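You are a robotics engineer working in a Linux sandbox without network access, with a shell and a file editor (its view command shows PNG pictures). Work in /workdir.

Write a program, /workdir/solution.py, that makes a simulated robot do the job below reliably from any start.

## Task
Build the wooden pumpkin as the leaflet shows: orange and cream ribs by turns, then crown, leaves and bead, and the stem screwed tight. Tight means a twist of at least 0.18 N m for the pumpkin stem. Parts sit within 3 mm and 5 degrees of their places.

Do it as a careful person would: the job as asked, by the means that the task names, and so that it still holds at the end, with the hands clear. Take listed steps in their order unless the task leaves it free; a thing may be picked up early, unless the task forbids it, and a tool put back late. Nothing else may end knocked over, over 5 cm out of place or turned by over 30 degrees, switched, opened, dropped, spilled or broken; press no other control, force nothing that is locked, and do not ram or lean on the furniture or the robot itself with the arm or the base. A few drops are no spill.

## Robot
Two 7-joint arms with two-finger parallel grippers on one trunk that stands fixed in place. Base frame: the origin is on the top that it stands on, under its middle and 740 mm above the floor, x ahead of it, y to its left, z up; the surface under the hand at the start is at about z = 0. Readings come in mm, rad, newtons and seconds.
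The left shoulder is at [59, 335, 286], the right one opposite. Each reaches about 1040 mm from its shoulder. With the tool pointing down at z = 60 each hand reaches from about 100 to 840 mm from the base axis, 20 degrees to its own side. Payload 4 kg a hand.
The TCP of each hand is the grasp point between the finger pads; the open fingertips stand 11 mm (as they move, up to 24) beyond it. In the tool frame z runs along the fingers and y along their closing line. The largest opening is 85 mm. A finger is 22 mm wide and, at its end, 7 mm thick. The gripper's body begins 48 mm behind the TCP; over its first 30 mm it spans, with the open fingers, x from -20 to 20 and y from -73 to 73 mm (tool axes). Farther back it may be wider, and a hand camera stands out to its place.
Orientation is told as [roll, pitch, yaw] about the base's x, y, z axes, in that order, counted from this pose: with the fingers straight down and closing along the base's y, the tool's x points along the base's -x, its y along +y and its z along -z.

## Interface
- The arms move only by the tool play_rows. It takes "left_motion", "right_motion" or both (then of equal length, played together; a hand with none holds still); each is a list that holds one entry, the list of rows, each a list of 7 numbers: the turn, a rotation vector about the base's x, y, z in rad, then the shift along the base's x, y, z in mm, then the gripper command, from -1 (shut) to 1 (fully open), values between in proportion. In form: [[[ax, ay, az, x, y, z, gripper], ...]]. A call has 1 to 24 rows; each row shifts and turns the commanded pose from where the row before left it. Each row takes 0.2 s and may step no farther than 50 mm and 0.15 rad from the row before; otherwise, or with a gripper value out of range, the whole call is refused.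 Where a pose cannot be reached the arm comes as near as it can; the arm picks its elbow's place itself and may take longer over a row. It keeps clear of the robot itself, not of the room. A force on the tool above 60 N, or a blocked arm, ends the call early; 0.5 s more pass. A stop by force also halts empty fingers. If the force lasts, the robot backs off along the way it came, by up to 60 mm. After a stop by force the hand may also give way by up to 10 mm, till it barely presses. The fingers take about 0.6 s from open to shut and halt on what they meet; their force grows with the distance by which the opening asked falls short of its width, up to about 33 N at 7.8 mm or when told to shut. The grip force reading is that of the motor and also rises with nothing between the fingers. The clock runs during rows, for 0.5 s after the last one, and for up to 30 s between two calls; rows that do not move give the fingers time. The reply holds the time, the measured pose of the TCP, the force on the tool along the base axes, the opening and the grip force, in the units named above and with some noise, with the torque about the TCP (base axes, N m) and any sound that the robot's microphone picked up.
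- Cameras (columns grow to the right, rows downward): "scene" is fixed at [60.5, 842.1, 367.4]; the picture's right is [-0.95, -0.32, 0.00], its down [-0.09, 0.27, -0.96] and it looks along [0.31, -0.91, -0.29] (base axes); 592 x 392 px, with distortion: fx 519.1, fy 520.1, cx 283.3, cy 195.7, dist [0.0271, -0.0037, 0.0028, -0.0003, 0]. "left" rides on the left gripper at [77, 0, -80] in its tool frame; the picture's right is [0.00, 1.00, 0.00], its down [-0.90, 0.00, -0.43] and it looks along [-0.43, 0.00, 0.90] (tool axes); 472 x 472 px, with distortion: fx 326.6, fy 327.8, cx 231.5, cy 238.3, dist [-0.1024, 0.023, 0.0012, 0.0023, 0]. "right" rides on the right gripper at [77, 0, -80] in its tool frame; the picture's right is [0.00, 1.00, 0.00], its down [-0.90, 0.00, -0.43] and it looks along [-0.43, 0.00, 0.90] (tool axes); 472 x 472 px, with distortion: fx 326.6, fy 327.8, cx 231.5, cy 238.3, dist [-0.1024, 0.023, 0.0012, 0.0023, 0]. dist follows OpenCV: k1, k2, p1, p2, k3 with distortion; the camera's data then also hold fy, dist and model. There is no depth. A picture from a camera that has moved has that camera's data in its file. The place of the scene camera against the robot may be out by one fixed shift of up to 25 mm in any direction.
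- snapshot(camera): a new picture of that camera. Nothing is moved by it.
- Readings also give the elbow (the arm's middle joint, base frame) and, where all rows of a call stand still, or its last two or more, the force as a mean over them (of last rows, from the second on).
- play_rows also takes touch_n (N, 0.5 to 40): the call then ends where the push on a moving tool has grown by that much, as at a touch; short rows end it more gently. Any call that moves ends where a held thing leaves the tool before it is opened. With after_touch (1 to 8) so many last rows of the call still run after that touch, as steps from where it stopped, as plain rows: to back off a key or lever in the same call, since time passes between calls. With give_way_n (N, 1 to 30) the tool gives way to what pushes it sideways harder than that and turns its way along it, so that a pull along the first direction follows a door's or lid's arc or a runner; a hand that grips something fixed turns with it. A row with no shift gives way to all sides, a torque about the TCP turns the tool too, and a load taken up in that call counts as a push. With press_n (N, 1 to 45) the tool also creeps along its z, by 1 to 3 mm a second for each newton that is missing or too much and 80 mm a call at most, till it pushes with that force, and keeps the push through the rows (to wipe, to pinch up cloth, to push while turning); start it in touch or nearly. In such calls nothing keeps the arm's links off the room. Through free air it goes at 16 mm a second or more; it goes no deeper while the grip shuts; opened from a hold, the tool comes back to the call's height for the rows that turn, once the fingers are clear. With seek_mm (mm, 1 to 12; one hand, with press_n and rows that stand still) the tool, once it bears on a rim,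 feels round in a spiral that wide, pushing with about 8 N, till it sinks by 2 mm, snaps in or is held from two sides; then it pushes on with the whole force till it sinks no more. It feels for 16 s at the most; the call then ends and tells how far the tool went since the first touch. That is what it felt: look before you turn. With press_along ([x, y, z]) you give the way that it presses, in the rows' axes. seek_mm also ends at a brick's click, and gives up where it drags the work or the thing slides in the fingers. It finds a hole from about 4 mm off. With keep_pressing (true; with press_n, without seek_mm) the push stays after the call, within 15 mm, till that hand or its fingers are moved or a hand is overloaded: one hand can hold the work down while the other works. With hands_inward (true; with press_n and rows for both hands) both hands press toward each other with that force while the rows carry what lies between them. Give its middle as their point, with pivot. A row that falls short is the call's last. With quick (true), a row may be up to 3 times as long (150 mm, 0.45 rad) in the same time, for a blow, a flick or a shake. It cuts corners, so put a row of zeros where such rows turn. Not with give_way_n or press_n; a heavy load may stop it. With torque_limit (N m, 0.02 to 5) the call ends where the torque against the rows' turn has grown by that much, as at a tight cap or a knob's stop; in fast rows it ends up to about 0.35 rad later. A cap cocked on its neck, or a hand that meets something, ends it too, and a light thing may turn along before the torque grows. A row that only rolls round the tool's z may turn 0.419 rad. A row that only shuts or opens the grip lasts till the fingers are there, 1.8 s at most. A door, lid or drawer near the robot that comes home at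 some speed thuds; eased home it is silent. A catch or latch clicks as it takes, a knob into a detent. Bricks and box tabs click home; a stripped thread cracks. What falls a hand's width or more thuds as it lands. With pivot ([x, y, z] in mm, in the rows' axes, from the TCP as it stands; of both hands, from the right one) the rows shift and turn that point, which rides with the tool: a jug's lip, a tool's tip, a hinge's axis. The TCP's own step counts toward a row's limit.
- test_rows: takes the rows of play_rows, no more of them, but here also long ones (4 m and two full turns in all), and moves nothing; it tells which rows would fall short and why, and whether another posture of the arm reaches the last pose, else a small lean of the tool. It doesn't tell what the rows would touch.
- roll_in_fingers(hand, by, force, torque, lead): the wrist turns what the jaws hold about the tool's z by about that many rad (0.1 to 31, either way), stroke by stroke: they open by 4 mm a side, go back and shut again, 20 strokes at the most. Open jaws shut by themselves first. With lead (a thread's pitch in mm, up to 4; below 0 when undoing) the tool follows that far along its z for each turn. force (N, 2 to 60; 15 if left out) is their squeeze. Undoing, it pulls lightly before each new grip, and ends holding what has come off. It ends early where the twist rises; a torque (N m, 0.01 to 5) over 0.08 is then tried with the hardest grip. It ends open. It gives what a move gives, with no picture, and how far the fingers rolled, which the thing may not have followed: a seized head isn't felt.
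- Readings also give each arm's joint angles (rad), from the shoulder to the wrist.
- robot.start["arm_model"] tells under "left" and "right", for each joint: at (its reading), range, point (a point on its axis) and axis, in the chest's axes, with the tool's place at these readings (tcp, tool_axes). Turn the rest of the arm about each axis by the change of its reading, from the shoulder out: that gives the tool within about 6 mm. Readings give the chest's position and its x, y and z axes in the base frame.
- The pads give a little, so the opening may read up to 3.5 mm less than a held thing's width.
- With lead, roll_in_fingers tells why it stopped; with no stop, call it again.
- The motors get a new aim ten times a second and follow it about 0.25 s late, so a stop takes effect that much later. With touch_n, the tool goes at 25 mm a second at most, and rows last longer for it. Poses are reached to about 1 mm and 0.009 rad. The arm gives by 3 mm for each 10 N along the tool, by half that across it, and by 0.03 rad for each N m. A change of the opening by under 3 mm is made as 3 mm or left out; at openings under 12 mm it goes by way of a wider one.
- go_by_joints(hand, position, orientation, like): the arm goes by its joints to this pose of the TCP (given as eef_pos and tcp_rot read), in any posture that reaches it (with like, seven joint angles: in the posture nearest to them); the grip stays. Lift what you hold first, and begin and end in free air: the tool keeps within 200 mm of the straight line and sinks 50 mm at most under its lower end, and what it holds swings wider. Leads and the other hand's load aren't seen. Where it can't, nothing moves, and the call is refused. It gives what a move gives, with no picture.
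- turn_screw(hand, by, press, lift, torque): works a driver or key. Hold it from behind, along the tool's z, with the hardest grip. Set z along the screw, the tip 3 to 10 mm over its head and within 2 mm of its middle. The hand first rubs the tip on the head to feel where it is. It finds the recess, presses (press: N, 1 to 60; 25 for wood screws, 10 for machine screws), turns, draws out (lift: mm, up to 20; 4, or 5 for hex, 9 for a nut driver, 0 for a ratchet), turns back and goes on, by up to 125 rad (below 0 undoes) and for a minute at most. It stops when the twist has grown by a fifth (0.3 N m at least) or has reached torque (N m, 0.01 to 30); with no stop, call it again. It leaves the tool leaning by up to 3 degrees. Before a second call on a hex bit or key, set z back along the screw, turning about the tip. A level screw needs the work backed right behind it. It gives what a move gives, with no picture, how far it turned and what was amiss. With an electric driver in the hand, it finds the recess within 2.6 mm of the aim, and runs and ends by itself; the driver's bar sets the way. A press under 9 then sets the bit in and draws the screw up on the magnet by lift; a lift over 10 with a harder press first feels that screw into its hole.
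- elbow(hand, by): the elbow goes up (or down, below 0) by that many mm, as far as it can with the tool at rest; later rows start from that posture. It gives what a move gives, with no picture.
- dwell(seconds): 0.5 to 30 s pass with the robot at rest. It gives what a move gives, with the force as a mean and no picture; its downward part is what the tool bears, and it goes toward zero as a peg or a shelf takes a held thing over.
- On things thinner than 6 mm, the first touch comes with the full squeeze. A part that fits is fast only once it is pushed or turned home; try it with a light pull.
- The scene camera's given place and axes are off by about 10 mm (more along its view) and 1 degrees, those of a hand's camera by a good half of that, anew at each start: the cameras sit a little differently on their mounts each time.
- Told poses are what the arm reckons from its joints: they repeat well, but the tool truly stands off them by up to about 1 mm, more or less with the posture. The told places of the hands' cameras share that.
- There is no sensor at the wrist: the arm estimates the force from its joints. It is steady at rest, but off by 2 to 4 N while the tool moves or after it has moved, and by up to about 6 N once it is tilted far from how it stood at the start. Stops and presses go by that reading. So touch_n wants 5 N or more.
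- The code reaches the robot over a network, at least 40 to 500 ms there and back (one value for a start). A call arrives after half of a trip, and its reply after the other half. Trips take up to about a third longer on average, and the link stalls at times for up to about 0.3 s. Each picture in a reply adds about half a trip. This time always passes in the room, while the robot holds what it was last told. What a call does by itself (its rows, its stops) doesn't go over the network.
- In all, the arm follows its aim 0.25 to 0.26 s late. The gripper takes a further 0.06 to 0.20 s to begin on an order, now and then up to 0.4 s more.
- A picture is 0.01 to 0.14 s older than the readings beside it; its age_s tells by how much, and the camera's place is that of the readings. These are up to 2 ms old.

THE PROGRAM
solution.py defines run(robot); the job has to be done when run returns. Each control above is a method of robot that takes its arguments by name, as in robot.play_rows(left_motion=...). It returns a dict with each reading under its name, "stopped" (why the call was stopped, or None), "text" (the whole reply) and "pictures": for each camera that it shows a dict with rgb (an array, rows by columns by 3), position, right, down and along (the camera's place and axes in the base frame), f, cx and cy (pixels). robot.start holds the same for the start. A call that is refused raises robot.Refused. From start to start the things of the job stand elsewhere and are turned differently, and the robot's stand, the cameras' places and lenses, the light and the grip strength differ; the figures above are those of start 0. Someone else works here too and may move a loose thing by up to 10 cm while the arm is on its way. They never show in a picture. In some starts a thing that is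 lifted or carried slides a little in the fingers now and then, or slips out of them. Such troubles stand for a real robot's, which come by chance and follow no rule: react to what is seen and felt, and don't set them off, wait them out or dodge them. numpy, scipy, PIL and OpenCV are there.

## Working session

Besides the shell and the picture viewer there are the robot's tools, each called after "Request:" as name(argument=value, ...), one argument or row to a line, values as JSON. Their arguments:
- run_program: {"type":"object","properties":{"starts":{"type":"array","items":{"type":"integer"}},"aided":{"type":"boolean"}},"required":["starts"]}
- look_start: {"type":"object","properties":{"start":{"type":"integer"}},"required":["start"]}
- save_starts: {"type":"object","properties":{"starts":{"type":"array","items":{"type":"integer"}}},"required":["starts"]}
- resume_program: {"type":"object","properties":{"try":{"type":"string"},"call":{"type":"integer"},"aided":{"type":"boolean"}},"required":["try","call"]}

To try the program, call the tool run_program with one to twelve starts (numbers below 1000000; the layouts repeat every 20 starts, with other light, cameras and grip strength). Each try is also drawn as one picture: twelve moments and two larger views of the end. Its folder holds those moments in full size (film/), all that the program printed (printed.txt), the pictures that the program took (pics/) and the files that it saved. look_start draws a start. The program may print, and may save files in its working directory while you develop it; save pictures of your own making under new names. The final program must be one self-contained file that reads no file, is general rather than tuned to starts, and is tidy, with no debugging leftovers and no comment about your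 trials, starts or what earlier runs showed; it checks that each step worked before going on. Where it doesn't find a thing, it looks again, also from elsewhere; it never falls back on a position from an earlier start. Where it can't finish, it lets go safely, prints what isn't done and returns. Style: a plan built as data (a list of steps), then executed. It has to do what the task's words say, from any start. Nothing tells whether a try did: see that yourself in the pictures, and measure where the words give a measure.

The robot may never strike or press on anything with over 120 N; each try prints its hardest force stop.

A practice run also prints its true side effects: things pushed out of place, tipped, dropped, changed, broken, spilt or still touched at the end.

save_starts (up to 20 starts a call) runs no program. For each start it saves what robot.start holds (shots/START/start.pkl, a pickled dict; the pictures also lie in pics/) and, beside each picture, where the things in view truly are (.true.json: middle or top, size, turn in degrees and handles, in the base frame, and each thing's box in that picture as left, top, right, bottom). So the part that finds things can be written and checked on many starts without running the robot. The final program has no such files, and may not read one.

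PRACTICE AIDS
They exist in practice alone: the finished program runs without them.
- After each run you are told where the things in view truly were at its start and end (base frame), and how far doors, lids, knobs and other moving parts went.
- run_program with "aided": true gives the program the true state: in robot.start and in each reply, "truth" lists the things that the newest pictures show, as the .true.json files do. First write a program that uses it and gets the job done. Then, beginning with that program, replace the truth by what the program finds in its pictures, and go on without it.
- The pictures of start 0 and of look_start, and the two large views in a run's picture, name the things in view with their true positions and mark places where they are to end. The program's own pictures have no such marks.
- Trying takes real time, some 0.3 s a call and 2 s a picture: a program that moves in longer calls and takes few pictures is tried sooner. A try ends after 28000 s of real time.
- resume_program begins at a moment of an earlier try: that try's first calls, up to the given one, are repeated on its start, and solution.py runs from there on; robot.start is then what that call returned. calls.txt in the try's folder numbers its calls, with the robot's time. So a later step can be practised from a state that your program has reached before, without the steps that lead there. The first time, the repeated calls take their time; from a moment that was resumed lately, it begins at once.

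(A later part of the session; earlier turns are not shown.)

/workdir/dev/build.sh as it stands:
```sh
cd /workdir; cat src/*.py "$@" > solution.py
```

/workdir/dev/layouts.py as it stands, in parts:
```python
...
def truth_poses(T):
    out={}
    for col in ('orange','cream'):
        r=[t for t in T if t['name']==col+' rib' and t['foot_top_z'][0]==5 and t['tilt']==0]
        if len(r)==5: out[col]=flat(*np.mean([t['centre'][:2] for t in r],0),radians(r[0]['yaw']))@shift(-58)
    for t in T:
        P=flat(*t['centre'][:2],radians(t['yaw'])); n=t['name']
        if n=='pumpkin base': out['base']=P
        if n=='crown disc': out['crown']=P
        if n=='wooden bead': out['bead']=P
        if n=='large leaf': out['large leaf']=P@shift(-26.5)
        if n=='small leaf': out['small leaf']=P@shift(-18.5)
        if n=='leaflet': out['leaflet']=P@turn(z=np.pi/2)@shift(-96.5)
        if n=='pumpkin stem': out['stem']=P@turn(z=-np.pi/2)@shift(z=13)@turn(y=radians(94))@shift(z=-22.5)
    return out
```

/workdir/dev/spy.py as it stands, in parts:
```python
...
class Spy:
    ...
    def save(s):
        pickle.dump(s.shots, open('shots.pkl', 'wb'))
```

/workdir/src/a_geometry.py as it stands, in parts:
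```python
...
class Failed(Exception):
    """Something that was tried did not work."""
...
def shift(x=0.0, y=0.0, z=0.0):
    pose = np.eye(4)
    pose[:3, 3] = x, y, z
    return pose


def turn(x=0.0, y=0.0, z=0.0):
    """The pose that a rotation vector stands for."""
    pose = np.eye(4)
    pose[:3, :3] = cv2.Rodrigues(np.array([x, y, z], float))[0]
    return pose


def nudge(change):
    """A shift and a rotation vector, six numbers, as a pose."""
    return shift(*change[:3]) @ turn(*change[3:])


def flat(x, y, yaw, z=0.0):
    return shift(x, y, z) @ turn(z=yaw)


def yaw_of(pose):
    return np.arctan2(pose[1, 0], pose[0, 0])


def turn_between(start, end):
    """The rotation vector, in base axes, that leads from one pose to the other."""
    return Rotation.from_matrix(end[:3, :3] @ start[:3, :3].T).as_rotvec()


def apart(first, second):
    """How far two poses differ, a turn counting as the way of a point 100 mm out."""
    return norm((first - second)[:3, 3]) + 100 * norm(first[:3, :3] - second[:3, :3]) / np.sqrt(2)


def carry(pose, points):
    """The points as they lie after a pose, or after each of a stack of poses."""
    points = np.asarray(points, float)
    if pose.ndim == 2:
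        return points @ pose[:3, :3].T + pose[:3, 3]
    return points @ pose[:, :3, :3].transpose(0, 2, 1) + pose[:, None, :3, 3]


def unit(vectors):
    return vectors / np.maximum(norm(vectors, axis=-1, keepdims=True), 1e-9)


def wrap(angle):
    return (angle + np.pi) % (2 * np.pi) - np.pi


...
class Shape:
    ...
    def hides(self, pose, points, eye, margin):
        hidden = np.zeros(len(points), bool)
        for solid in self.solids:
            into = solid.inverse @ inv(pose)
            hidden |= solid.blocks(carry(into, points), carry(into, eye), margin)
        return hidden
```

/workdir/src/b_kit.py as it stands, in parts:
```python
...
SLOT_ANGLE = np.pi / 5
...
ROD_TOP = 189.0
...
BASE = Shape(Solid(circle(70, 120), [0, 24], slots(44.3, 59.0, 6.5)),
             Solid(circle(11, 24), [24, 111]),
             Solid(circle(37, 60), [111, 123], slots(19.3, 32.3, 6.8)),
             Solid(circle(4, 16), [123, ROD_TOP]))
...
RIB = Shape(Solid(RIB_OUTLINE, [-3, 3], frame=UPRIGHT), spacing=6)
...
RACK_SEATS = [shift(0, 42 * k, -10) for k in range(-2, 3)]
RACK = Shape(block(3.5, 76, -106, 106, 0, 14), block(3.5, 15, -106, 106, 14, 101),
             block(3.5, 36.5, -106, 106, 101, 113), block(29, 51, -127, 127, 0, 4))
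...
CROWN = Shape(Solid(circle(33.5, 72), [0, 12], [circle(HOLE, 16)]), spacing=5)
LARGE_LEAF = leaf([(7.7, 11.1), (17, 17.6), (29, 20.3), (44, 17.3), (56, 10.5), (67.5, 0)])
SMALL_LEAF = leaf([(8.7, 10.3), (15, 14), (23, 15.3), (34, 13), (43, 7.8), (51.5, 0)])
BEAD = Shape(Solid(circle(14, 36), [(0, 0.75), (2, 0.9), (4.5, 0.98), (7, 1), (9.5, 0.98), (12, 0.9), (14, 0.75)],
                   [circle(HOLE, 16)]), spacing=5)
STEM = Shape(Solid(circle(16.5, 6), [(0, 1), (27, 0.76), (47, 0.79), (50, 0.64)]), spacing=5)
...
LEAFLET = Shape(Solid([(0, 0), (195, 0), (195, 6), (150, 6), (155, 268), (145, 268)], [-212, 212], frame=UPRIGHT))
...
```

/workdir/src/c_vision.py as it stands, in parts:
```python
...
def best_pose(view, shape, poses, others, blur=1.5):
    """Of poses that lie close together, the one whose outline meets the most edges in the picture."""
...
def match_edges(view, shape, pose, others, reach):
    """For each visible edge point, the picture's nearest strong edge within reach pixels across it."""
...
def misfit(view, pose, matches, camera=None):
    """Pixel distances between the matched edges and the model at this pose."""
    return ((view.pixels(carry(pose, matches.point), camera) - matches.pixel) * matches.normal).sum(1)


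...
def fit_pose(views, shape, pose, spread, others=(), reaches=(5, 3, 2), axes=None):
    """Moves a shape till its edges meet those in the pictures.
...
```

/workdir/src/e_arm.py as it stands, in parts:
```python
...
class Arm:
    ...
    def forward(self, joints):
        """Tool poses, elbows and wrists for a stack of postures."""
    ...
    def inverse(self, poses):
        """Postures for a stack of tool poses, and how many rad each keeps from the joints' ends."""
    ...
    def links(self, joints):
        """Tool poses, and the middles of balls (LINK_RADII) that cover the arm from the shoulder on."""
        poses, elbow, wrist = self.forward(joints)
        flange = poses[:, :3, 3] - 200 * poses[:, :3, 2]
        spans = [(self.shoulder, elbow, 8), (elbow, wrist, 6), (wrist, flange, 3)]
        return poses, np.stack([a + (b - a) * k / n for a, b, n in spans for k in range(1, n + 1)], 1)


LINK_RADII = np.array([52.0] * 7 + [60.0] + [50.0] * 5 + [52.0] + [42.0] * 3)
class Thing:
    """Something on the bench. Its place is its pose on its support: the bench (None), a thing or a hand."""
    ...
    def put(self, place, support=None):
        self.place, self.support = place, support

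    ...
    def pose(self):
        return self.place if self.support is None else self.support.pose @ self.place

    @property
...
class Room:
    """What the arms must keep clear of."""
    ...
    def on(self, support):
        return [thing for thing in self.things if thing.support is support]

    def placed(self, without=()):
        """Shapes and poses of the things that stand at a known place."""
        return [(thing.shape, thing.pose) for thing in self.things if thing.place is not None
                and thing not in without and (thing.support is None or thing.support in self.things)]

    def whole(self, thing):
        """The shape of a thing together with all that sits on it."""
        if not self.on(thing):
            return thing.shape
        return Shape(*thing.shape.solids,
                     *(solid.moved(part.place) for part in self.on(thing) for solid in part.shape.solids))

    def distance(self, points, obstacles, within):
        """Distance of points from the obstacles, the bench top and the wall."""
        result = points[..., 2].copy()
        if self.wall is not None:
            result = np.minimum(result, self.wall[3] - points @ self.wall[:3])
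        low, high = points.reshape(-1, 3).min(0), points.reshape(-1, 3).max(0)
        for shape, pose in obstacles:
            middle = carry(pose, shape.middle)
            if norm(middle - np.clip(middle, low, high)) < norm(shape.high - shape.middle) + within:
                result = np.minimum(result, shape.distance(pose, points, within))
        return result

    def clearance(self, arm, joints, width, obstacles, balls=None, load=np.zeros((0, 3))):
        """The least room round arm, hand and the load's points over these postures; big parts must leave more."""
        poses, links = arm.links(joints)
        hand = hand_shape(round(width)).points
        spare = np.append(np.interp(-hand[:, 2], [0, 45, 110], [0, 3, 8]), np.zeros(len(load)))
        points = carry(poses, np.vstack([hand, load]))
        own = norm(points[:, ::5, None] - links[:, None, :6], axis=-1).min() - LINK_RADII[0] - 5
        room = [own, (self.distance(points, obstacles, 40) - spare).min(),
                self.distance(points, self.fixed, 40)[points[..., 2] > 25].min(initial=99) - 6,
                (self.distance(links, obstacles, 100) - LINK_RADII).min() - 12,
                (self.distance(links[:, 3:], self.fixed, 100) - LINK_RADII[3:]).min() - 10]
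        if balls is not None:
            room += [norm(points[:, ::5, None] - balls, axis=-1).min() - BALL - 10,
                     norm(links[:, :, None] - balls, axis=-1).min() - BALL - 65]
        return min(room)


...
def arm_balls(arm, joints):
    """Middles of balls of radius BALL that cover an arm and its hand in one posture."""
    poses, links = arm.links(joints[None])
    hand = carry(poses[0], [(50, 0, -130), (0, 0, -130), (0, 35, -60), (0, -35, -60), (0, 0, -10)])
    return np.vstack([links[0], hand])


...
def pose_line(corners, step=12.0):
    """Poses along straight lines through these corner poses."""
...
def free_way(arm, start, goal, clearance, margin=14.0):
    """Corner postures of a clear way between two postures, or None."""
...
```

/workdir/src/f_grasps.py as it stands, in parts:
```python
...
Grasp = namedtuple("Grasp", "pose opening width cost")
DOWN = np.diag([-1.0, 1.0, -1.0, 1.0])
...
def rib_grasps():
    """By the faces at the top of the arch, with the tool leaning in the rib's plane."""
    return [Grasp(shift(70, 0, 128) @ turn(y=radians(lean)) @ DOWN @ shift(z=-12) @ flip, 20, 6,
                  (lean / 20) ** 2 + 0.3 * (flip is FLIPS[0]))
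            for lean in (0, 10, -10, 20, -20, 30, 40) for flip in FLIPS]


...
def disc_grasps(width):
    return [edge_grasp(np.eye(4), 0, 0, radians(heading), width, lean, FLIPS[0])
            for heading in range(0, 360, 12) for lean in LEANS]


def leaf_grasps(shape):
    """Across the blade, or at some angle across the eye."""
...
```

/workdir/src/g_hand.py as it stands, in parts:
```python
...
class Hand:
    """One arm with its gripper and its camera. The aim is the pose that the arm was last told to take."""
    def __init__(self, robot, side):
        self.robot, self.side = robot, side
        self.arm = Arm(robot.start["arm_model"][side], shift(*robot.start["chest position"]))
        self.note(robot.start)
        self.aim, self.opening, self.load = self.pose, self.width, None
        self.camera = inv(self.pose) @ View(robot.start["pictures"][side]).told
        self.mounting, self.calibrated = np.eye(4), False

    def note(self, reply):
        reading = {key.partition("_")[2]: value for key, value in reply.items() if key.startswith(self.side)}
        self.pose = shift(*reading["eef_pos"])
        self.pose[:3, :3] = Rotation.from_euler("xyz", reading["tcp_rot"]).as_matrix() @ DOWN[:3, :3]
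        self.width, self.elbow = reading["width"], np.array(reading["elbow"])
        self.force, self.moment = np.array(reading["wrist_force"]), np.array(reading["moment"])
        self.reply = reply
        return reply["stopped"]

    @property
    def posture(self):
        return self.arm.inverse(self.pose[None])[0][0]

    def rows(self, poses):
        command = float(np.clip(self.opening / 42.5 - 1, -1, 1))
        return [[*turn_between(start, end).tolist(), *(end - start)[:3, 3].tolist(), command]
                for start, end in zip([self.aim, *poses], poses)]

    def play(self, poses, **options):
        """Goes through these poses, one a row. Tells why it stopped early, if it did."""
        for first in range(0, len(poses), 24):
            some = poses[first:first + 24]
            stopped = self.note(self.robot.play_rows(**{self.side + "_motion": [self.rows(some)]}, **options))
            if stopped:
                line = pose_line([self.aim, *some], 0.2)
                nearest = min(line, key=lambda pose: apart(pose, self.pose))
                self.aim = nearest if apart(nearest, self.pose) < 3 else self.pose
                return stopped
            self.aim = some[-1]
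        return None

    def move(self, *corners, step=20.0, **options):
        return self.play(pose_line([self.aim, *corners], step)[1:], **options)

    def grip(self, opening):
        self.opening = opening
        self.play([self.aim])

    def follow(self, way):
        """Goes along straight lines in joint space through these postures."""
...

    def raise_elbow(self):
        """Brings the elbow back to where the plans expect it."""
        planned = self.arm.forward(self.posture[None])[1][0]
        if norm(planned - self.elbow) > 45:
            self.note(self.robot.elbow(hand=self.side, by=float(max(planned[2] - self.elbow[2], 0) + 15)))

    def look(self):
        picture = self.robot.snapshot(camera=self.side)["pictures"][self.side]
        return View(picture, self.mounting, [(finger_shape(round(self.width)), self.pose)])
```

Request:
run_program(
  starts=[3,6],
  aided=true,
)

```text
start 3: the program ran to its end; ended at 34 s after 11 calls; force stops 0; side effects: none; picture: runs/010_start3/film.png
truly, at the start (base frame, mm): pumpkin base middle [202.0, -50.0, 92.0], turned -49.0 degrees; orange rib middle [216.0, 182.0, 69.0], turned -90.0 degrees; orange rib middle [258.0, 182.0, 69.0], turned -90.0 degrees; orange rib middle [300.0, 182.0, 69.0], turned -90.0 degrees; orange rib middle [342.0, 182.0, 69.0], turned -90.0 degrees; orange rib middle [384.0, 182.0, 69.0], turned -90.0 degrees; cream rib middle [216.0, -283.0, 69.0], turned 90.0 degrees; cream rib middle [258.0, -283.0, 69.0], turned 90.0 degrees; cream rib middle [300.0, -283.0, 69.0], turned 90.0 degrees; cream rib middle [342.0, -283.0, 69.0], turned 90.0 degrees; cream rib middle [384.0, -283.0, 69.0], turned 90.0 degrees; crown disc middle [107.0, 114.0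, 6.0], turned -72.0 degrees; large leaf middle [226.0, 398.0, 4.0], turned 144.0 degrees; small leaf middle [120.0, -552.0, 4.0], turned 29.0 degrees; wooden bead middle [306.0, -422.0, 7.0], turned -71.0 degrees; pumpkin stem middle [283.0, -555.0, 12.0], turned 156.0 degrees
truly, at the end (base frame, mm): pumpkin base middle [202.0, -50.0, 92.0], turned -49.0 degrees; orange rib middle [216.0, 182.0, 69.0], turned -90.0 degrees; orange rib middle [258.0, 182.0, 69.0], turned -90.0 degrees; orange rib middle [300.0, 182.0, 69.0], turned -90.0 degrees; orange rib middle [342.0, 182.0, 69.0], turned -90.0 degrees; orange rib middle [384.0, 182.0, 69.0], turned -90.0 degrees; cream rib middle [216.0, -283.0, 69.0], turned 90.0 degrees; cream rib middle [258.0, -283.0, 69.0], turned 90.0 degrees; cream rib middle [300.0, -283.0, 69.0], turned 90.0 degrees; cream rib middle [342.0, -283.0, 69.0], turned 90.0 degrees; cream rib middle [384.0, -283.0, 69.0], turned 90.0 degrees; large leaf middle [226.0, 398.0, 4.0], turned 144.0 degrees; small leaf middle [120.0, -552.0, 4.0], turned 29.0 degrees; wooden bead middle [306.0, -422.0, 7.0], turned -71.0 degrees; pumpkin stem middle [283.0, -555.0, 12.0], turned 156.0 degrees; leaflet middle [568.0, 45.0, 133.0], turned -86.0 degrees
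start right t 0.0 q [ 1.93 -0.7  -1.33  1.83 -0.68  1.52 -2.43] plan [-0.11  0.11  0.    1.8   0.    1.23  3.03] elbow off 266 err 0.0
time: 5.2
left_eef_pos: [459.8, -3.3, 369.2]
left_tcp_rot: [-0.002, 0.0, 0.0]
left_wrist_force: [-0.
byj right t 5.2 q [ 0.27  0.08 -0.05  1.48  0.01  1.58 -2.42] plan [ 0.23  0.08  0.    1.47  0.    1.58 -2.42] elbow off 4 err 1.3
time: 6.2
left_eef_pos: [459.8, -3.3, 369.1]
left_tcp_rot: [0.0, 0.0, 0.0]
left_wrist_force: [-0.4, 
byj right t 6.2 q [ 0.27  0.08 -0.05  1.48  0.01  1.58 -2.42] plan [ 0.23  0.08  0.    1.47  0.    1.58 -2.42] elbow off 4 err 0.9
go right t 9.0 q [ 0.31  0.12 -0.1   1.76  0.02  1.27 -1.43] plan [ 0.23  0.12  0.    1.76  0.    1.27 -1.41] elbow off 1 err 0.6
go right t 11.4 q [ 0.75  0.2   0.17  1.66 -0.03  1.28 -0.71] plan [ 0.89  0.19  0.    1.66  0.01  1.28 -0.75] elbow off 17 err 1.8
go right t 17.9 q [ 1.06  0.24 -0.21  1.78  0.06  1.13  2.19] plan [0.89 0.24 0.   1.77 0.   1.13 2.25] elbow off 12 err 0.7
go right t 23.1 q [-0.05 -0.16 -0.99  2.33 -0.17  0.91  0.43] plan [-1.14 -0.06 -0.    2.31 -0.    0.9   0.21] elbow off 60 err 1.1
go right t 26.5 q [ 0.51 -0.08 -0.48  2.32 -0.05  0.9  -0.08] plan [ 0.01 -0.05 -0.    2.3  -0.01  0.9  -0.13] elbow off 20 err 2.3
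go right t 30.5 q [ 0.15  0.83 -0.49  0.65  0.36  1.71 -0.29] plan [ 0.    0.82  0.    0.64 -0.    1.69 -0.14] elbow off 40 err 1.3
time: 32.1
left_eef_pos: [459.8, -3.2, 369.4]
left_tcp_rot: [0.0, -0.002, 0.0]
left_wrist_force: [-0.7, 2.1, 1.3]
left_moment: [-0.6, -0.33, -0.1]
left_width: 85.1
left_gripper_force: 0.1
left_joint angles: [0.593, 0.525, -0.201, 0.967, 0.099, 1.658, 2.384]
left_elbow: [236.9, 217.1, 651.0]
right_eef_pos: [697.5, -328.6, 305.5]
right_tcp_rot: [-0.007, -0.052, -2.995]
right_wrist_force: [-39.1, -0.
[ 697.5 -328.6  305.5]
time: 33.6
left_eef_pos: [459.7, -3.4, 369.2]
left_tcp_rot: [0.0, 0.0, 0.0]
left_wrist_force: [-1.1,
[ 690.5 -329.5  299.3]

start 6: the program ran to its end; ended at 31 s after 11 calls; force stops 0; side effects: none; picture: runs/010_start6/film.png
truly, at the start (base frame, mm): pumpkin base middle [377.0, -98.0, 92.0], turned -37.0 degrees; orange rib middle [167.0, -134.0, 69.0], turned 0.0 degrees; orange rib middle [167.0, -92.0, 69.0], turned 0.0 degrees; orange rib middle [167.0, -50.0, 69.0], turned 0.0 degrees; orange rib middle [167.0, -8.0, 69.0], turned 0.0 degrees; orange rib middle [167.0, 34.0, 69.0], turned 0.0 degrees; cream rib middle [633.0, -134.0, 69.0], turned 180.0 degrees; cream rib middle [633.0, -92.0, 69.0], turned 180.0 degrees; cream rib middle [633.0, -50.0, 69.0], turned 180.0 degrees; cream rib middle [633.0, -8.0, 69.0], turned 180.0 degrees; cream rib middle [633.0, 34.0, 69.0], turned 180.0 degrees; crown disc middle [109.0, 168.0, 6.0], turned 111.0 degrees; large leaf middle [1.0, -114.0, 4.0], turned -166.0 degrees; small leaf middle [813.0, -240.0, 4.0], turned 142.0 degrees; wooden bead middle [757.0, 72.0, 7.0], turned -78.0 degrees; pumpkin stem middle [892.0, -31.0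, 12.0], turned -38.0 degrees
truly, at the end (base frame, mm): pumpkin base middle [377.0, -98.0, 92.0], turned -37.0 degrees; orange rib middle [167.0, -134.0, 69.0], turned 0.0 degrees; orange rib middle [167.0, -92.0, 69.0], turned 0.0 degrees; orange rib middle [167.0, -50.0, 69.0], turned 0.0 degrees; orange rib middle [167.0, -8.0, 69.0], turned 0.0 degrees; orange rib middle [167.0, 34.0, 69.0], turned 0.0 degrees; cream rib middle [633.0, -134.0, 69.0], turned 180.0 degrees; cream rib middle [633.0, -92.0, 69.0], turned 180.0 degrees; cream rib middle [633.0, -50.0, 69.0], turned 180.0 degrees; cream rib middle [633.0, -8.0, 69.0], turned 180.0 degrees; cream rib middle [633.0, 34.0, 69.0], turned 180.0 degrees; crown disc middle [109.0, 168.0, 6.0], turned 111.0 degrees; large leaf middle [1.0, -114.0, 4.0], turned -166.0 degrees; small leaf middle [813.0, -240.0, 4.0], turned 142.0 degrees; wooden bead middle [757.0, 72.0, 7.0], turned -78.0 degrees; pumpkin stem middle [892.0, -31.0, 12.0], turned -38.0 degrees
start right t 0.0 q [-0.59  0.7   1.26  1.46 -0.67  1.46 -2.47] plan [ 0.09  0.39  0.    1.49 -0.    1.27 -3.05] elbow off 192 err 0.0
time: 4.0
left_eef_pos: [535.7, 90.9, 273.6]
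left_tcp_rot: [0.0, 0.0, 0.0]
left_wrist_force: [0.0, -
byj right t 4.0 q [ 0.16  0.09  0.07  1.47 -0.01  1.59 -2.4 ] plan [ 0.23  0.08  0.    1.47 -0.    1.59 -2.41] elbow off 8 err 0.9
time: 5.0
left_eef_pos: [535.7, 90.9, 273.6]
left_tcp_rot: [0.0, 0.0, 0.0]
left_wrist_force: [0.0, 0
byj right t 5.0 q [ 0.16  0.09  0.07  1.47 -0.01  1.59 -2.41] plan [ 0.23  0.08  0.    1.47 -0.    1.59 -2.41] elbow off 8 err 0.6
go right t 7.8 q [ 0.21  0.12  0.02  1.76 -0.    1.26 -1.41] plan [ 0.23  0.12  0.    1.76  0.    1.27 -1.41] elbow off 7 err 0.8
go right t 10.3 q [ 0.73  0.21  0.21  1.66 -0.04  1.28 -0.7 ] plan [ 0.9   0.2   0.    1.66 -0.    1.28 -0.75] elbow off 20 err 0.9
go right t 17.1 q [ 1.08  0.24 -0.24  1.78  0.06  1.13  2.19] plan [ 0.9   0.24  0.    1.78 -0.    1.12  2.26] elbow off 13 err 1.1
go right t 21.5 q [-0.04 -0.17 -1.01  2.33 -0.18  0.91  0.43] plan [-1.16 -0.06 -0.    2.31  0.01  0.9   0.19] elbow off 65 err 1.2
go right t 25.1 q [ 0.53 -0.09 -0.48  2.32 -0.06  0.9  -0.06] plan [ 0.02 -0.06 -0.    2.31 -0.01  0.9  -0.12] elbow off 22 err 1.7
go right t 28.3 q [ 0.15  0.84 -0.52  0.65  0.38  1.72 -0.29] plan [ 0.    0.82  0.    0.63 -0.    1.69 -0.14] elbow off 42 err 0.7
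time: 29.9
left_eef_pos: [535.7, 90.8, 273.7]
left_tcp_rot: [0.0, 0.0, 0.0]
left_wrist_force: [0.1, 0.0, -0.1]
left_moment: [0.04, 0.01, 0.02]
left_width: 85.1
left_gripper_force: 0.2
left_joint angles: [0.19, 0.616, -0.522, 1.185, 0.297, 1.412, 2.464]
left_elbow: [297.1, 291.1, 631.2]
right_eef_pos: [720.8, -329.4, 299.6]
right_tcp_rot: [0.002, 0.002, -3.002]
right_wrist_force: [1.1, 0.6, 1.8]
ri
[ 720.8 -329.4  299.6]
time: 31.3
left_eef_pos: [535.7, 90.9, 273.5]
left_tcp_rot: [0.0, 0.0, 0.0]
left_wrist_force: [0.1, 
[ 690.9 -329.8  300. ]
```

```bash
cd /workdir
cat dev/m6.py | head -60; python - <<'E'
p='/workdir/src/g_hand.py'; s=open(p).read()
i=s.index('    def raise_elbow'); j=s.index('    def look(self)')
s=s[:i]+'''    @property
    def twisted(self):
        """Whether the arm has strayed from the kind of posture that the plans reckon with."""
        return abs(self.joints[2]) > 1.3 or norm(self.arm.forward(self.posture[None])[1][0] - self.elbow) > 90

    def swing_to(self, pose):
        """Goes to a pose high in free air by the joints, ending with the elbow up."""
        angles = Rotation.from_matrix(pose[:3, :3] @ DOWN[:3, :3]).as_euler("xyz")
        like = self.arm.inverse(pose[None])[0][0] * self.arm.signs
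        self.note(self.robot.go_by_joints(hand=self.side, position=pose[:3, 3].tolist(),
                                          orientation=angles.tolist(), like=like.tolist()))
        self.aim = pose if apart(pose, self.pose) < 5 else self.pose

'''+s[j:]
s=s.replace('''self.width, self.elbow = reading["width"], np.array(reading["elbow"])''','''self.width, self.joints, self.elbow = reading["width"], reading["joint angles"], np.array(reading["elbow"])''')
s=s.replace('''            self.aim = some[-1]
''','''            self.aim = some[-1] if apart(some[-1], self.pose) < 8 else self.pose
''')
open(p,'w').write(s)
E
```

```text
exec(open('/workdir/dev/geo.py').read())
exec(open('src/a_geometry.py').read());exec(open('src/c_vision.py').read())
def base(g):
    h1,h2,a1,b1,w1,a2,b2,w2,R1,R2,R0_,hf,t2=g
    sl=lambda a,b,w:[oblong(a,b,-w/2,w/2)@turn(z=k*np.pi/5)[:2,:2].T for k in range(10)]
    return Shape(Solid(circle(R0_,120),[0,hf]),Solid(circle(R1,120),[hf,h1],sl(a1,b1,w1)),Solid(circle(11,24),[h1,h2-t2]),Solid(circle(R2,60),[h2-t2,h2],sl(a2,b2,w2)),Solid(circle(4,24),[h2,184]))
S={s['name']:s for s in pickle.load(open('runs/005_start0/shots.pkl','rb'))}
V=[View(S[f'b{k}']['pic']) for k in range(10)]
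S6={s['name']:s for s in pickle.load(open('runs/006_start0/shots.pkl','rb'))}
q=np.load('dev/q.npy')
# parametric fit: rims only + silhouettes, using affine re-parametrisation of samples
def pts(g0,g,P,rim):
    P=P.copy(); r=np.hypot(P[:,0],P[:,1]); a=np.arctan2(P[:,1],P[:,0]); k=np.round(a/(np.pi/5))*np.pi/5
    x=r*np.cos(a-k); y=r*np.sin(a-k); z=P[:,2].copy()
    for lev,(ih,ia,ib,iw) in enumerate([(0,2,3,4),(1,5,6,7)]):
        m=rim&(np.abs(P[:,2]-g0[ih])<.01); x[m]=g[ia]+(x[m]-g0[ia])*(g[ib]-g[ia])/(g0[ib]-g0[ia]); y[m]*=g[iw]/g0[iw]
    for i in (8,9,10):
        m=~rim&(np.abs(r-g0[i])<.1)&((P[:,2]<g0[11]-.01) if i==10 else (P[:,2]>g0[11]+.01)); x[m]*=g[i]/g0[i]; y[m]*=g[i]/g0[i]
    for i in (0,1): z[np.abs(P[:,2]-g0[i])<.01]=g[i]
    return np.c_[x*np.cos(k)-y*np.sin(k),x*np.sin(k)+y*np.cos(k),z]
g=np.array([23,122,44,58.5,6.8,19.3,32.2,6.9,70,37,69.5,10,12.]); m=q[7:].copy(); bp=q[:3].copy()
for it in range(4):
    B=base(g); M=[]
    for v in V:
        v.pose=v.told@nudge(m)
        f=fit_pose([v],B,flat(*bp),[3,3,3,.01,.01,.02]); M.append(match_edges(v,B,f.pose,[],2))
    def res(x):
        gg=g.copy(); gg[:11]=x[9:20]
        out=[]
        for i,(v,mm) in enumerate(zip(V,M)):
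            e=x[20+3*i:23+3*i]
            out.append(mm.weight*misfit(v,shift(*e)@flat(*x[:3]),mm._replace(point=pts(g,gg,mm.point,mm.rim)),v.told@nudge(x[3:9])))
        return np.concatenate(out+[x[20:]/.3*1.0,(x[9:20]-g[:11])/5])
    o=least_squares(res,np.r_[bp,m,g[:11],np.zeros(30)],loss='soft_l1',f_scale=.3,x_scale='jac'); x=o.x
    bp,m=x[:3],x[3:9]; g[:11]=x[9:20]
    print(np.round(bp,2),np.round(m[:3],2),np.degrees(m[3:]).round(2),g.round(2),np.median(np.abs(o.fun)).round(3),f.share)
print(x[20:].reshape(-1,3).round(2)); np.save('dev/cal0_left.npy',m)
```

```bash
cd /workdir; python - <<'E'
p='src/e_arm.py'; s=open(p).read()
s=s.replace('''        """Distance of points from the obstacles, the bench top and the wall."""
        result = points[..., 2].copy()
        if self.wall is not None:
            result = np.minimum(result, self.wall[3] - points @ self.wall[:3])
''','''        """Distance of points from the obstacles and the wall."""
        result = np.full(points.shape[:-1], 1e3) if self.wall is None else self.wall[3] - points @ self.wall[:3]
''')
s=s.replace('''        room = [own, (self.distance(points, obstacles, 40) - spare).min(),
''','''        room = [own, (points[..., 2] + 8 - 2 * spare).min(), (links[..., 2] - LINK_RADII).min() - 12,
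                (self.distance(points, obstacles, 40) - spare).min(),
''')
open(p,'w').write(s)
p='src/f_grasps.py'; s=open(p).read()
s+='''

def rod_grasps():
    """By the smooth part of the rod."""
    return [Grasp(flat(0, 0, radians(heading), 160) @ turn(y=radians(lean)) @ DOWN @ shift(z=-8), 32, 8, (lean / 20) ** 2)
            for heading in range(0, 360, 30) for lean in (0, 20, -20)]
'''
open(p,'w').write(s)
E
cat > src/h_moving.py <<'E'


# ------------------------------------------------------------------ the shop, and moving about in it

class Shop:
    """The robot, the kit and what is known of where everything is."""

    def __init__(self, robot):
        self.robot = robot
        self.hands = [Hand(robot, side) for side in ("left", "right")]
        self.working = self.hands[0]
        things = [Thing("base", BASE, "walnut", rod_grasps()), Thing("leaflet", LEAFLET, "paper"),
                  Thing("crown", CROWN, "walnut", disc_grasps(66)), Thing("bead", BEAD, "cream", disc_grasps(28)),
                  Thing("large leaf", LARGE_LEAF, "green", leaf_grasps(LARGE_LEAF)),
                  Thing("small leaf", SMALL_LEAF, "yellow", leaf_grasps(SMALL_LEAF)),
                  Thing("stem", STEM, "bark", [])]
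        for colour in ("orange", "cream"):
            things.append(rack := Thing(f"{colour} rack", RACK, colour))
            for number, seat in enumerate(RACK_SEATS, 1):
                things.append(rib := Thing(f"{colour} rib {number}", RIB, colour, rib_grasps()))
                rib.put(seat, rack)
        self.things = {thing.name: thing for thing in things}
        self.base = self.things["base"]
        self.room = Room([hand.arm for hand in self.hands], things)

    def other(self, hand):
        return self.hands[hand is self.hands[0]]

    def balls(self, hand):
        """The other arm as this hand will meet it: at rest."""
        other = self.other(hand)
        return arm_balls(other.arm, other.rest)


def choose_rests(shop):
    """Gives each arm a folded posture, as far to its own side as the wall allows."""
    for hand in shop.hands:
        outward = np.sign(hand.arm.shoulder[1])
        poses = np.array([flat(*hand.arm.shoulder[:2], outward * radians(heading)) @ flat(270, 0, outward * np.pi / 2, 430)
                          @ DOWN for heading in (60, 45, 30, 15, 0, -15)])
        postures = hand.arm.inverse(poses)[0]
        hand.rest = max(postures, key=lambda joints: min(shop.room.clearance(hand.arm, joints[None], 85, []), 35))


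def carried_points(hand):
    """Points in the tool's frame that stand for the load, as it is and after sliding a little."""
    if hand.load is None:
        return np.array([[0, side * hand.opening / 2, 42.0] for side in (-1, 0, 1)])
    points = carry(hand.load.place, hand.load.shape.points)
    return np.vstack([points, points[::3] + [0, 0, 14]])


def go(shop, hand, goal):
    """Takes the hand by a clear way to a posture, with the other arm where it is."""
    other, obstacles, load = shop.other(hand), shop.room.placed(), carried_points(hand)
    balls = arm_balls(other.arm, other.posture)
    for _ in range(3):
        if apart(hand.pose, hand.arm.forward(goal[None])[0][0]) < 4:
            return
        way = free_way(hand.arm, hand.posture, goal,
                       lambda joints: shop.room.clearance(hand.arm, joints, hand.opening, obstacles, balls, load))
        if way is None:
            raise Failed(f"the {hand.side} hand has no clear way")
        if stopped := hand.follow(way):
            raise Failed(stopped)
    if apart(hand.pose, hand.arm.forward(goal[None])[0][0]) >= 4:
        raise Failed(f"the {hand.side} hand does not get to its goal")


def rest(shop, hand):
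    go(shop, hand, hand.rest)
    if hand.twisted:
        hand.swing_to(hand.aim)


def travel(shop, hand, pose):
    """Takes the hand to a pose, once the other arm is out of the way."""
    rest(shop, shop.other(hand))
    shop.working = hand
    if hand.twisted:
        rest(shop, hand)
    go(shop, hand, hand.arm.inverse(pose[None])[0][0])


def room_along(shop, hand, corners, width, obstacles, load=np.zeros((0, 3))):
    """The clearance of a hand that goes straight through these poses; below zero if it can't."""
    joints, slack = hand.arm.inverse(pose_line(corners, 15.0))
    if slack.min() < 0 or np.abs(np.diff(joints, axis=0)).max(initial=0) > 0.6:
        return -1.0
    return shop.room.clearance(hand.arm, joints, width, obstacles, shop.balls(hand), load)


def joint_way(joints, others):
    return (np.abs(joints - others) * [1, 1, 1, 1, 1, 1, 0.5]).max(-1)


def look_at(shop, point, distance, hands=None, lean=(0, 0), unlike=(), without=()):
    """Takes a picture of a point from a clear place, if it can be from another side than in the given views."""
    leans = np.array([(forward, aside) for _ in range(18) for forward in (-40, -20, 0, 20, 40) for aside in (-20, 0, 20)])
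    turns = np.array([turn(z=radians(20 * (k // 15))) @ turn(radians(aside), radians(forward)) @ DOWN
                      for k, (forward, aside) in enumerate(leans)])
    obstacles, options = shop.room.placed(), []
    for hand in hands or shop.hands:
        cameras, poses = turns @ hand.camera, turns.copy()
        eyes = point - distance * cameras[:, :3, :3] @ unit(np.array([0, -0.15, 1]))
        poses[:, :3, 3] = eyes - cameras[:, :3, 3]
        joints, slack = hand.arm.inverse(poses)
        cost = (norm(leans - lean, axis=1) / 15 + 0.5 * joint_way(joints, hand.posture) + (hand is not shop.working)
                + 3 * np.maximum(0.3 - slack, 0))
        for view in unlike:
            cost += 2.5 * np.exp(-(norm(cameras[:, :3, :3] - view.told[:3, :3], axis=(1, 2)) / 1.2) ** 2)
        options += [(cost[k], hand, poses[k], eyes[k]) for k in np.nonzero(slack > 0.03)[0]]
    around, best = point + np.array([(0, 0, 8), (25, 0, 8), (-25, 0, 8), (0, 25, 8), (0, -25, 8)]), None
    for cost, hand, pose, eye in sorted(options, key=lambda option: option[0]):
        if best and cost > best[0]:
            break
        hidden = [shape.hides(place, around, eye, 2.0) for shape, place in shop.room.placed(without) + shop.room.fixed]
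        cost += 6 * np.any(hidden, 0).mean()
        if (not best or cost < best[0]) and room_along(shop, hand, [pose], hand.opening, obstacles, carried_points(hand)) > 15:
            best = cost, hand, pose
    if best is None:
        raise Failed("no hand can look there")
    travel(shop, best[1], best[2])
    return best[1].look()
E
cat > src/i_watching.py <<'E'


# ------------------------------------------------------------------ measuring where things are

def family(shop, thing):
    return [thing, *shop.room.on(thing)]


def in_the_way(shop, thing):
    """Everything else that may hide a thing."""
    held = [(hand.load.shape, hand.load.pose) for hand in shop.hands if hand.load not in (None, thing)]
    return shop.room.placed(family(shop, thing)) + shop.room.fixed + held


def nearby_poses(pose, middle, reach, swing):
    """Poses on the bench within reach of this one and turned by up to swing; the middle one is the pose itself."""
    centre = carry(pose, middle)
    steps = np.linspace(-reach, reach, 2 * int(reach / 1.5) + 1)
    turns = np.array([shift(*centre) @ turn(z=angle) @ shift(*-centre) @ pose
                      for angle in np.linspace(-swing, swing, 2 * int(swing / 0.045) + 1)])
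    return (np.array([shift(x, y) for x in steps for y in steps])[:, None] @ turns).reshape(-1, 4, 4)


def fit_on_bench(shop, thing, view, reach=0.0, swing=0.0, spread=(3, 3, 0, 0, 0, 0.1)):
    """Fits a thing that rests on the bench to a picture, first searching that far round its last known pose."""
    shape, others, pose = shop.room.whole(thing), in_the_way(shop, thing), thing.pose
    if reach:
        pose = best_pose(view, shape, nearby_poses(pose, shape.middle, reach, swing), others)
    return fit_pose([view], shape, pose, spread, others)


def seen(fit):
    return fit.share > 0.5 and fit.count >= 25


def calibrate(shop, hand):
    """Finds how the hand's camera sits on its mount, from pictures of the base from several sides."""
    base, views, poses = shop.base, [], []
    hand.grip(85)
    for lean, distance in [((0, 0), 290), ((-20, 0), 250), ((0, 20), 240), ((20, 0), 250), ((0, -20), 290), ((-20, 0), 240)]:
        view = look_at(shop, carry(base.pose, (0, 0, 60)), distance, [hand], lean, views, family(shop, base))
        fit = fit_on_bench(shop, base, view, 18, SLOT_ANGLE / 2, (8, 8, 8, 0.02, 0.02, 0.1))
        if not seen(fit):
            raise Failed("the base is not where it was")
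        views.append(view)
        poses.append(fit.pose @ turn(z=SLOT_ANGLE * round(wrap(yaw_of(base.pose) - yaw_of(fit.pose)) / SLOT_ANGLE)))
        base.put(flat(*poses[-1][:2, 3], yaw_of(poses[-1])))
    shape, others = shop.room.whole(base), in_the_way(shop, base)
    matches = [match_edges(view, shape, pose, others, 2) for view, pose in zip(views, poses)]

    def errors(guess):
        pose, mounting = base.pose @ flat(*guess[:3]), nudge(guess[3:])
        return np.concatenate([found.weight * misfit(view, pose, found, view.told @ mounting)
                               for view, found in zip(views, matches)] + [guess[3:] / [10, 10, 10, 0.02, 0.02, 0.02]])

    guess = np.zeros(9)
    for tolerance in (5.0, 0.6):
        result = least_squares(errors, guess, loss="soft_l1", f_scale=tolerance, x_scale="jac")
        guess = result.x
    if np.quantile(np.abs(result.fun), 0.8) > 1.0:
        raise Failed("the pictures of the base do not agree")
    base.put(base.pose @ flat(*guess[:3]))
    hand.mounting, hand.calibrated = nudge(guess[3:]), True
E
cat > src/j_handling.py <<'E'


# ------------------------------------------------------------------ taking and placing parts

# A way to bring a part to a place on a support (None: the bench).
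Move = namedtuple("Move", "hand grasp place support")
STAND_OFF = shift(z=-85)


def way_out(thing, pose, support, tool):
    """The tool's poses as it draws a part from its place out into free air."""
    if support is None:
        return [tool, shift(z=12) @ tool, shift(z=12) @ tool @ shift(z=-50)]
    if thing.shape is RIB:
        return [tool, shift(z=14) @ tool, shift(*pose[:3, :3] @ [20, 0, 44]) @ tool]
    return [tool, shift(z=max(ROD_TOP - pose[2, 3], 0) + 32) @ tool]


def pose_on(support, place):
    return place if support is None else support.pose @ place


def room_at(shop, hand, thing, grasp, pose, support):
    """The clearance for taking a part from this pose, or for leaving it there."""
    tool, obstacles = pose @ grasp.pose, shop.room.placed(family(shop, thing))
    room = room_along(shop, hand, [tool, tool @ STAND_OFF], grasp.opening, obstacles)
    if room > 0:
        way = way_out(thing, pose, support, tool)
        room = min(room, room_along(shop, hand, way, grasp.width, obstacles),
                   room_along(shop, hand, way[-1:], grasp.width, obstacles, carry(inv(grasp.pose), thing.shape.points)))
    return room


def choose_move(shop, thing, pose, support, places, onto, hands=None):
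    """The easiest way to bring a part from a pose on one support to any of the places on another, or None."""
    tools, options = np.array([grasp.pose for grasp in thing.grasps]), []
    for hand in hands or shop.hands:
        joints, slack = hand.arm.inverse(pose @ tools)
        usable = np.nonzero((slack > 0) & (hand.arm.inverse(pose @ tools @ STAND_OFF)[1] > 0))[0]
        costs = (np.array([grasp.cost for grasp in thing.grasps]) + 4 * np.maximum(0.3 - slack, 0)
                 + 1.5 * (hand is not shop.working) + 0.1 * joint_way(joints, hand.posture))[usable]
        for index, place in enumerate(places if len(usable) else []):
            there, spare = hand.arm.inverse(pose_on(onto, place) @ tools[usable])
            total = costs + 4 * np.maximum(0.3 - spare, 0) + 0.1 * joint_way(there, joints[usable])
            options += [(total[k], hand, usable[k], index) for k in np.nonzero(spare > 0)[0]]

    @lru_cache(maxsize=None)
    def room_to_take(hand, number):
        return room_at(shop, hand, thing, thing.grasps[number], pose, support)

    best = None
    for cost, hand, number, index in sorted(options, key=lambda option: option[0]):
        if best and cost >= best[0]:
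            break
        room = room_to_take(hand, number)
        if room > 1 and (not best or cost + max(7 - room, 0) < best[0]):
            room = min(room, room_at(shop, hand, thing, thing.grasps[number], pose_on(onto, places[index]), onto))
            if room > 1 and (not best or cost + max(7 - room, 0) < best[0]):
                best = cost + max(7 - room, 0), Move(hand, thing.grasps[number], places[index], onto)
    return best and best[1]
E
cat > dev/stub.py <<'E'


# ---- dev only: coarse poses from the truth
def truth_poses(T):
    out = {}
    for col in ('orange', 'cream'):
        r = [t for t in T if t['name'] == col + ' rib' and t['foot_top_z'][0] == 5 and t['tilt'] == 0]
        if len(r) == 5: out[col + ' rack'] = flat(*np.mean([t['centre'][:2] for t in r], 0), radians(r[0]['yaw'])) @ shift(-58)
    for t in T:
        P = flat(*t['centre'][:2], radians(t['yaw'])); n = t['name']
        if n == 'pumpkin base': out['base'] = P
        if n == 'crown disc': out['crown'] = P
        if n == 'wooden bead': out['bead'] = P
        if n == 'large leaf': out['large leaf'] = P @ shift(-26.5)
        if n == 'small leaf': out['small leaf'] = P @ shift(-18.5)
        if n == 'leaflet': out['leaflet'] = P @ turn(z=np.pi / 2) @ shift(-96.5)
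        if n == 'pumpkin stem': out['stem'] = P @ turn(z=-np.pi / 2) @ shift(z=13) @ turn(y=radians(94)) @ shift(z=-22.5)
    return out

def first_look(shop):
    views = []
    for hand in shop.hands:
        outward = np.sign(hand.arm.shoulder[1])
        hand.move(shift(z=50) @ hand.aim, step=30)
        post = flat(320, outward * 270, outward * radians(30), 430) @ DOWN
        hand.swing_to(post)
    for hand in shop.hands:
        outward = np.sign(hand.arm.shoulder[1])
        for yaw in range(20, 360, 70):
            pose = flat(350, outward * 170, outward * radians(yaw), 440) @ turn(y=radians(-8)) @ DOWN
            hand.follow([hand.posture, hand.arm.inverse(pose[None])[0][0]])
            views.append(hand.look())
        hand.follow([hand.posture, hand.arm.inverse((flat(320, outward * 270, outward * np.pi, 430) @ DOWN)[None])[0][0]])
    return views

def truth_survey(shop):
    first_look(shop)
    th = {}
    for s in shop.robot.shots:
        for t in s['truth']: th[(t['name'], tuple(np.round(np.array(t['centre'][:2]) / 1)))] = t
    P = truth_poses(list(th.values()))
    for n, p in P.items(): shop.things[n].put(p)
    u = P['orange rack'][:3, 1]; mid = (P['orange rack'][:3, 3] + P['cream rack'][:3, 3]) / 2
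    shop.room.wall = np.append(u, u @ mid + 470)
    print('not found', [n for n, t in shop.things.items() if t.place is None])
    choose_rests(shop)
E
cat > dev/e9.py <<'E'
def run(robot):
    robot = Spy(robot)
    try:
        shop = Shop(robot)
        truth_survey(shop)
        for hand in shop.hands:
            calibrate(shop, hand)
            print(hand.side, hand.mounting[:3, 3], np.degrees(turn_between(np.eye(4), hand.mounting)), shop.base.pose[:2, 3], np.degrees(yaw_of(shop.base.pose)), hand.reply['time'])
        for n in ('crown', 'large leaf', 'small leaf', 'bead', 'stem'):
            t = shop.things[n]
            if t.place is not None:
                vs = []
                for lean in ((20, 0), (-20, 0)):
                    vs.append(look_at(shop, t.middle, 170, lean=lean, unlike=vs, without=[t]))
                    f = fit_on_bench(shop, t, vs[-1], 6, 0.1)
                    print(n, shop.robot.n, round(f.share, 2), f.count, (f.pose - t.pose)[:3, 3])
    finally:
        robot.save()
E
sed -i 's/self.mounting, self.calibrated = np.eye(4), False/self.mounting, self.calibrated, self.rest = np.eye(4), False, None/' src/g_hand.py
python - <<'E'
p='/workdir/src/e_arm.py'; s=open(p).read()
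s=s.replace('''        return self.place if self.support is None else self.support.pose @ self.place
''','''        if self.place is None or self.support is None:
            return self.place
        return None if self.support.pose is None else self.support.pose @ self.place
''').replace("for thing in self.things if thing.place is not None\n","for thing in self.things if thing.pose is not None\n")
open(p,'w').write(s)
E
sh dev/build.sh dev/spy.py dev/stub.py dev/e9.py; python -c "import solution"
```

```text
(no output)
```

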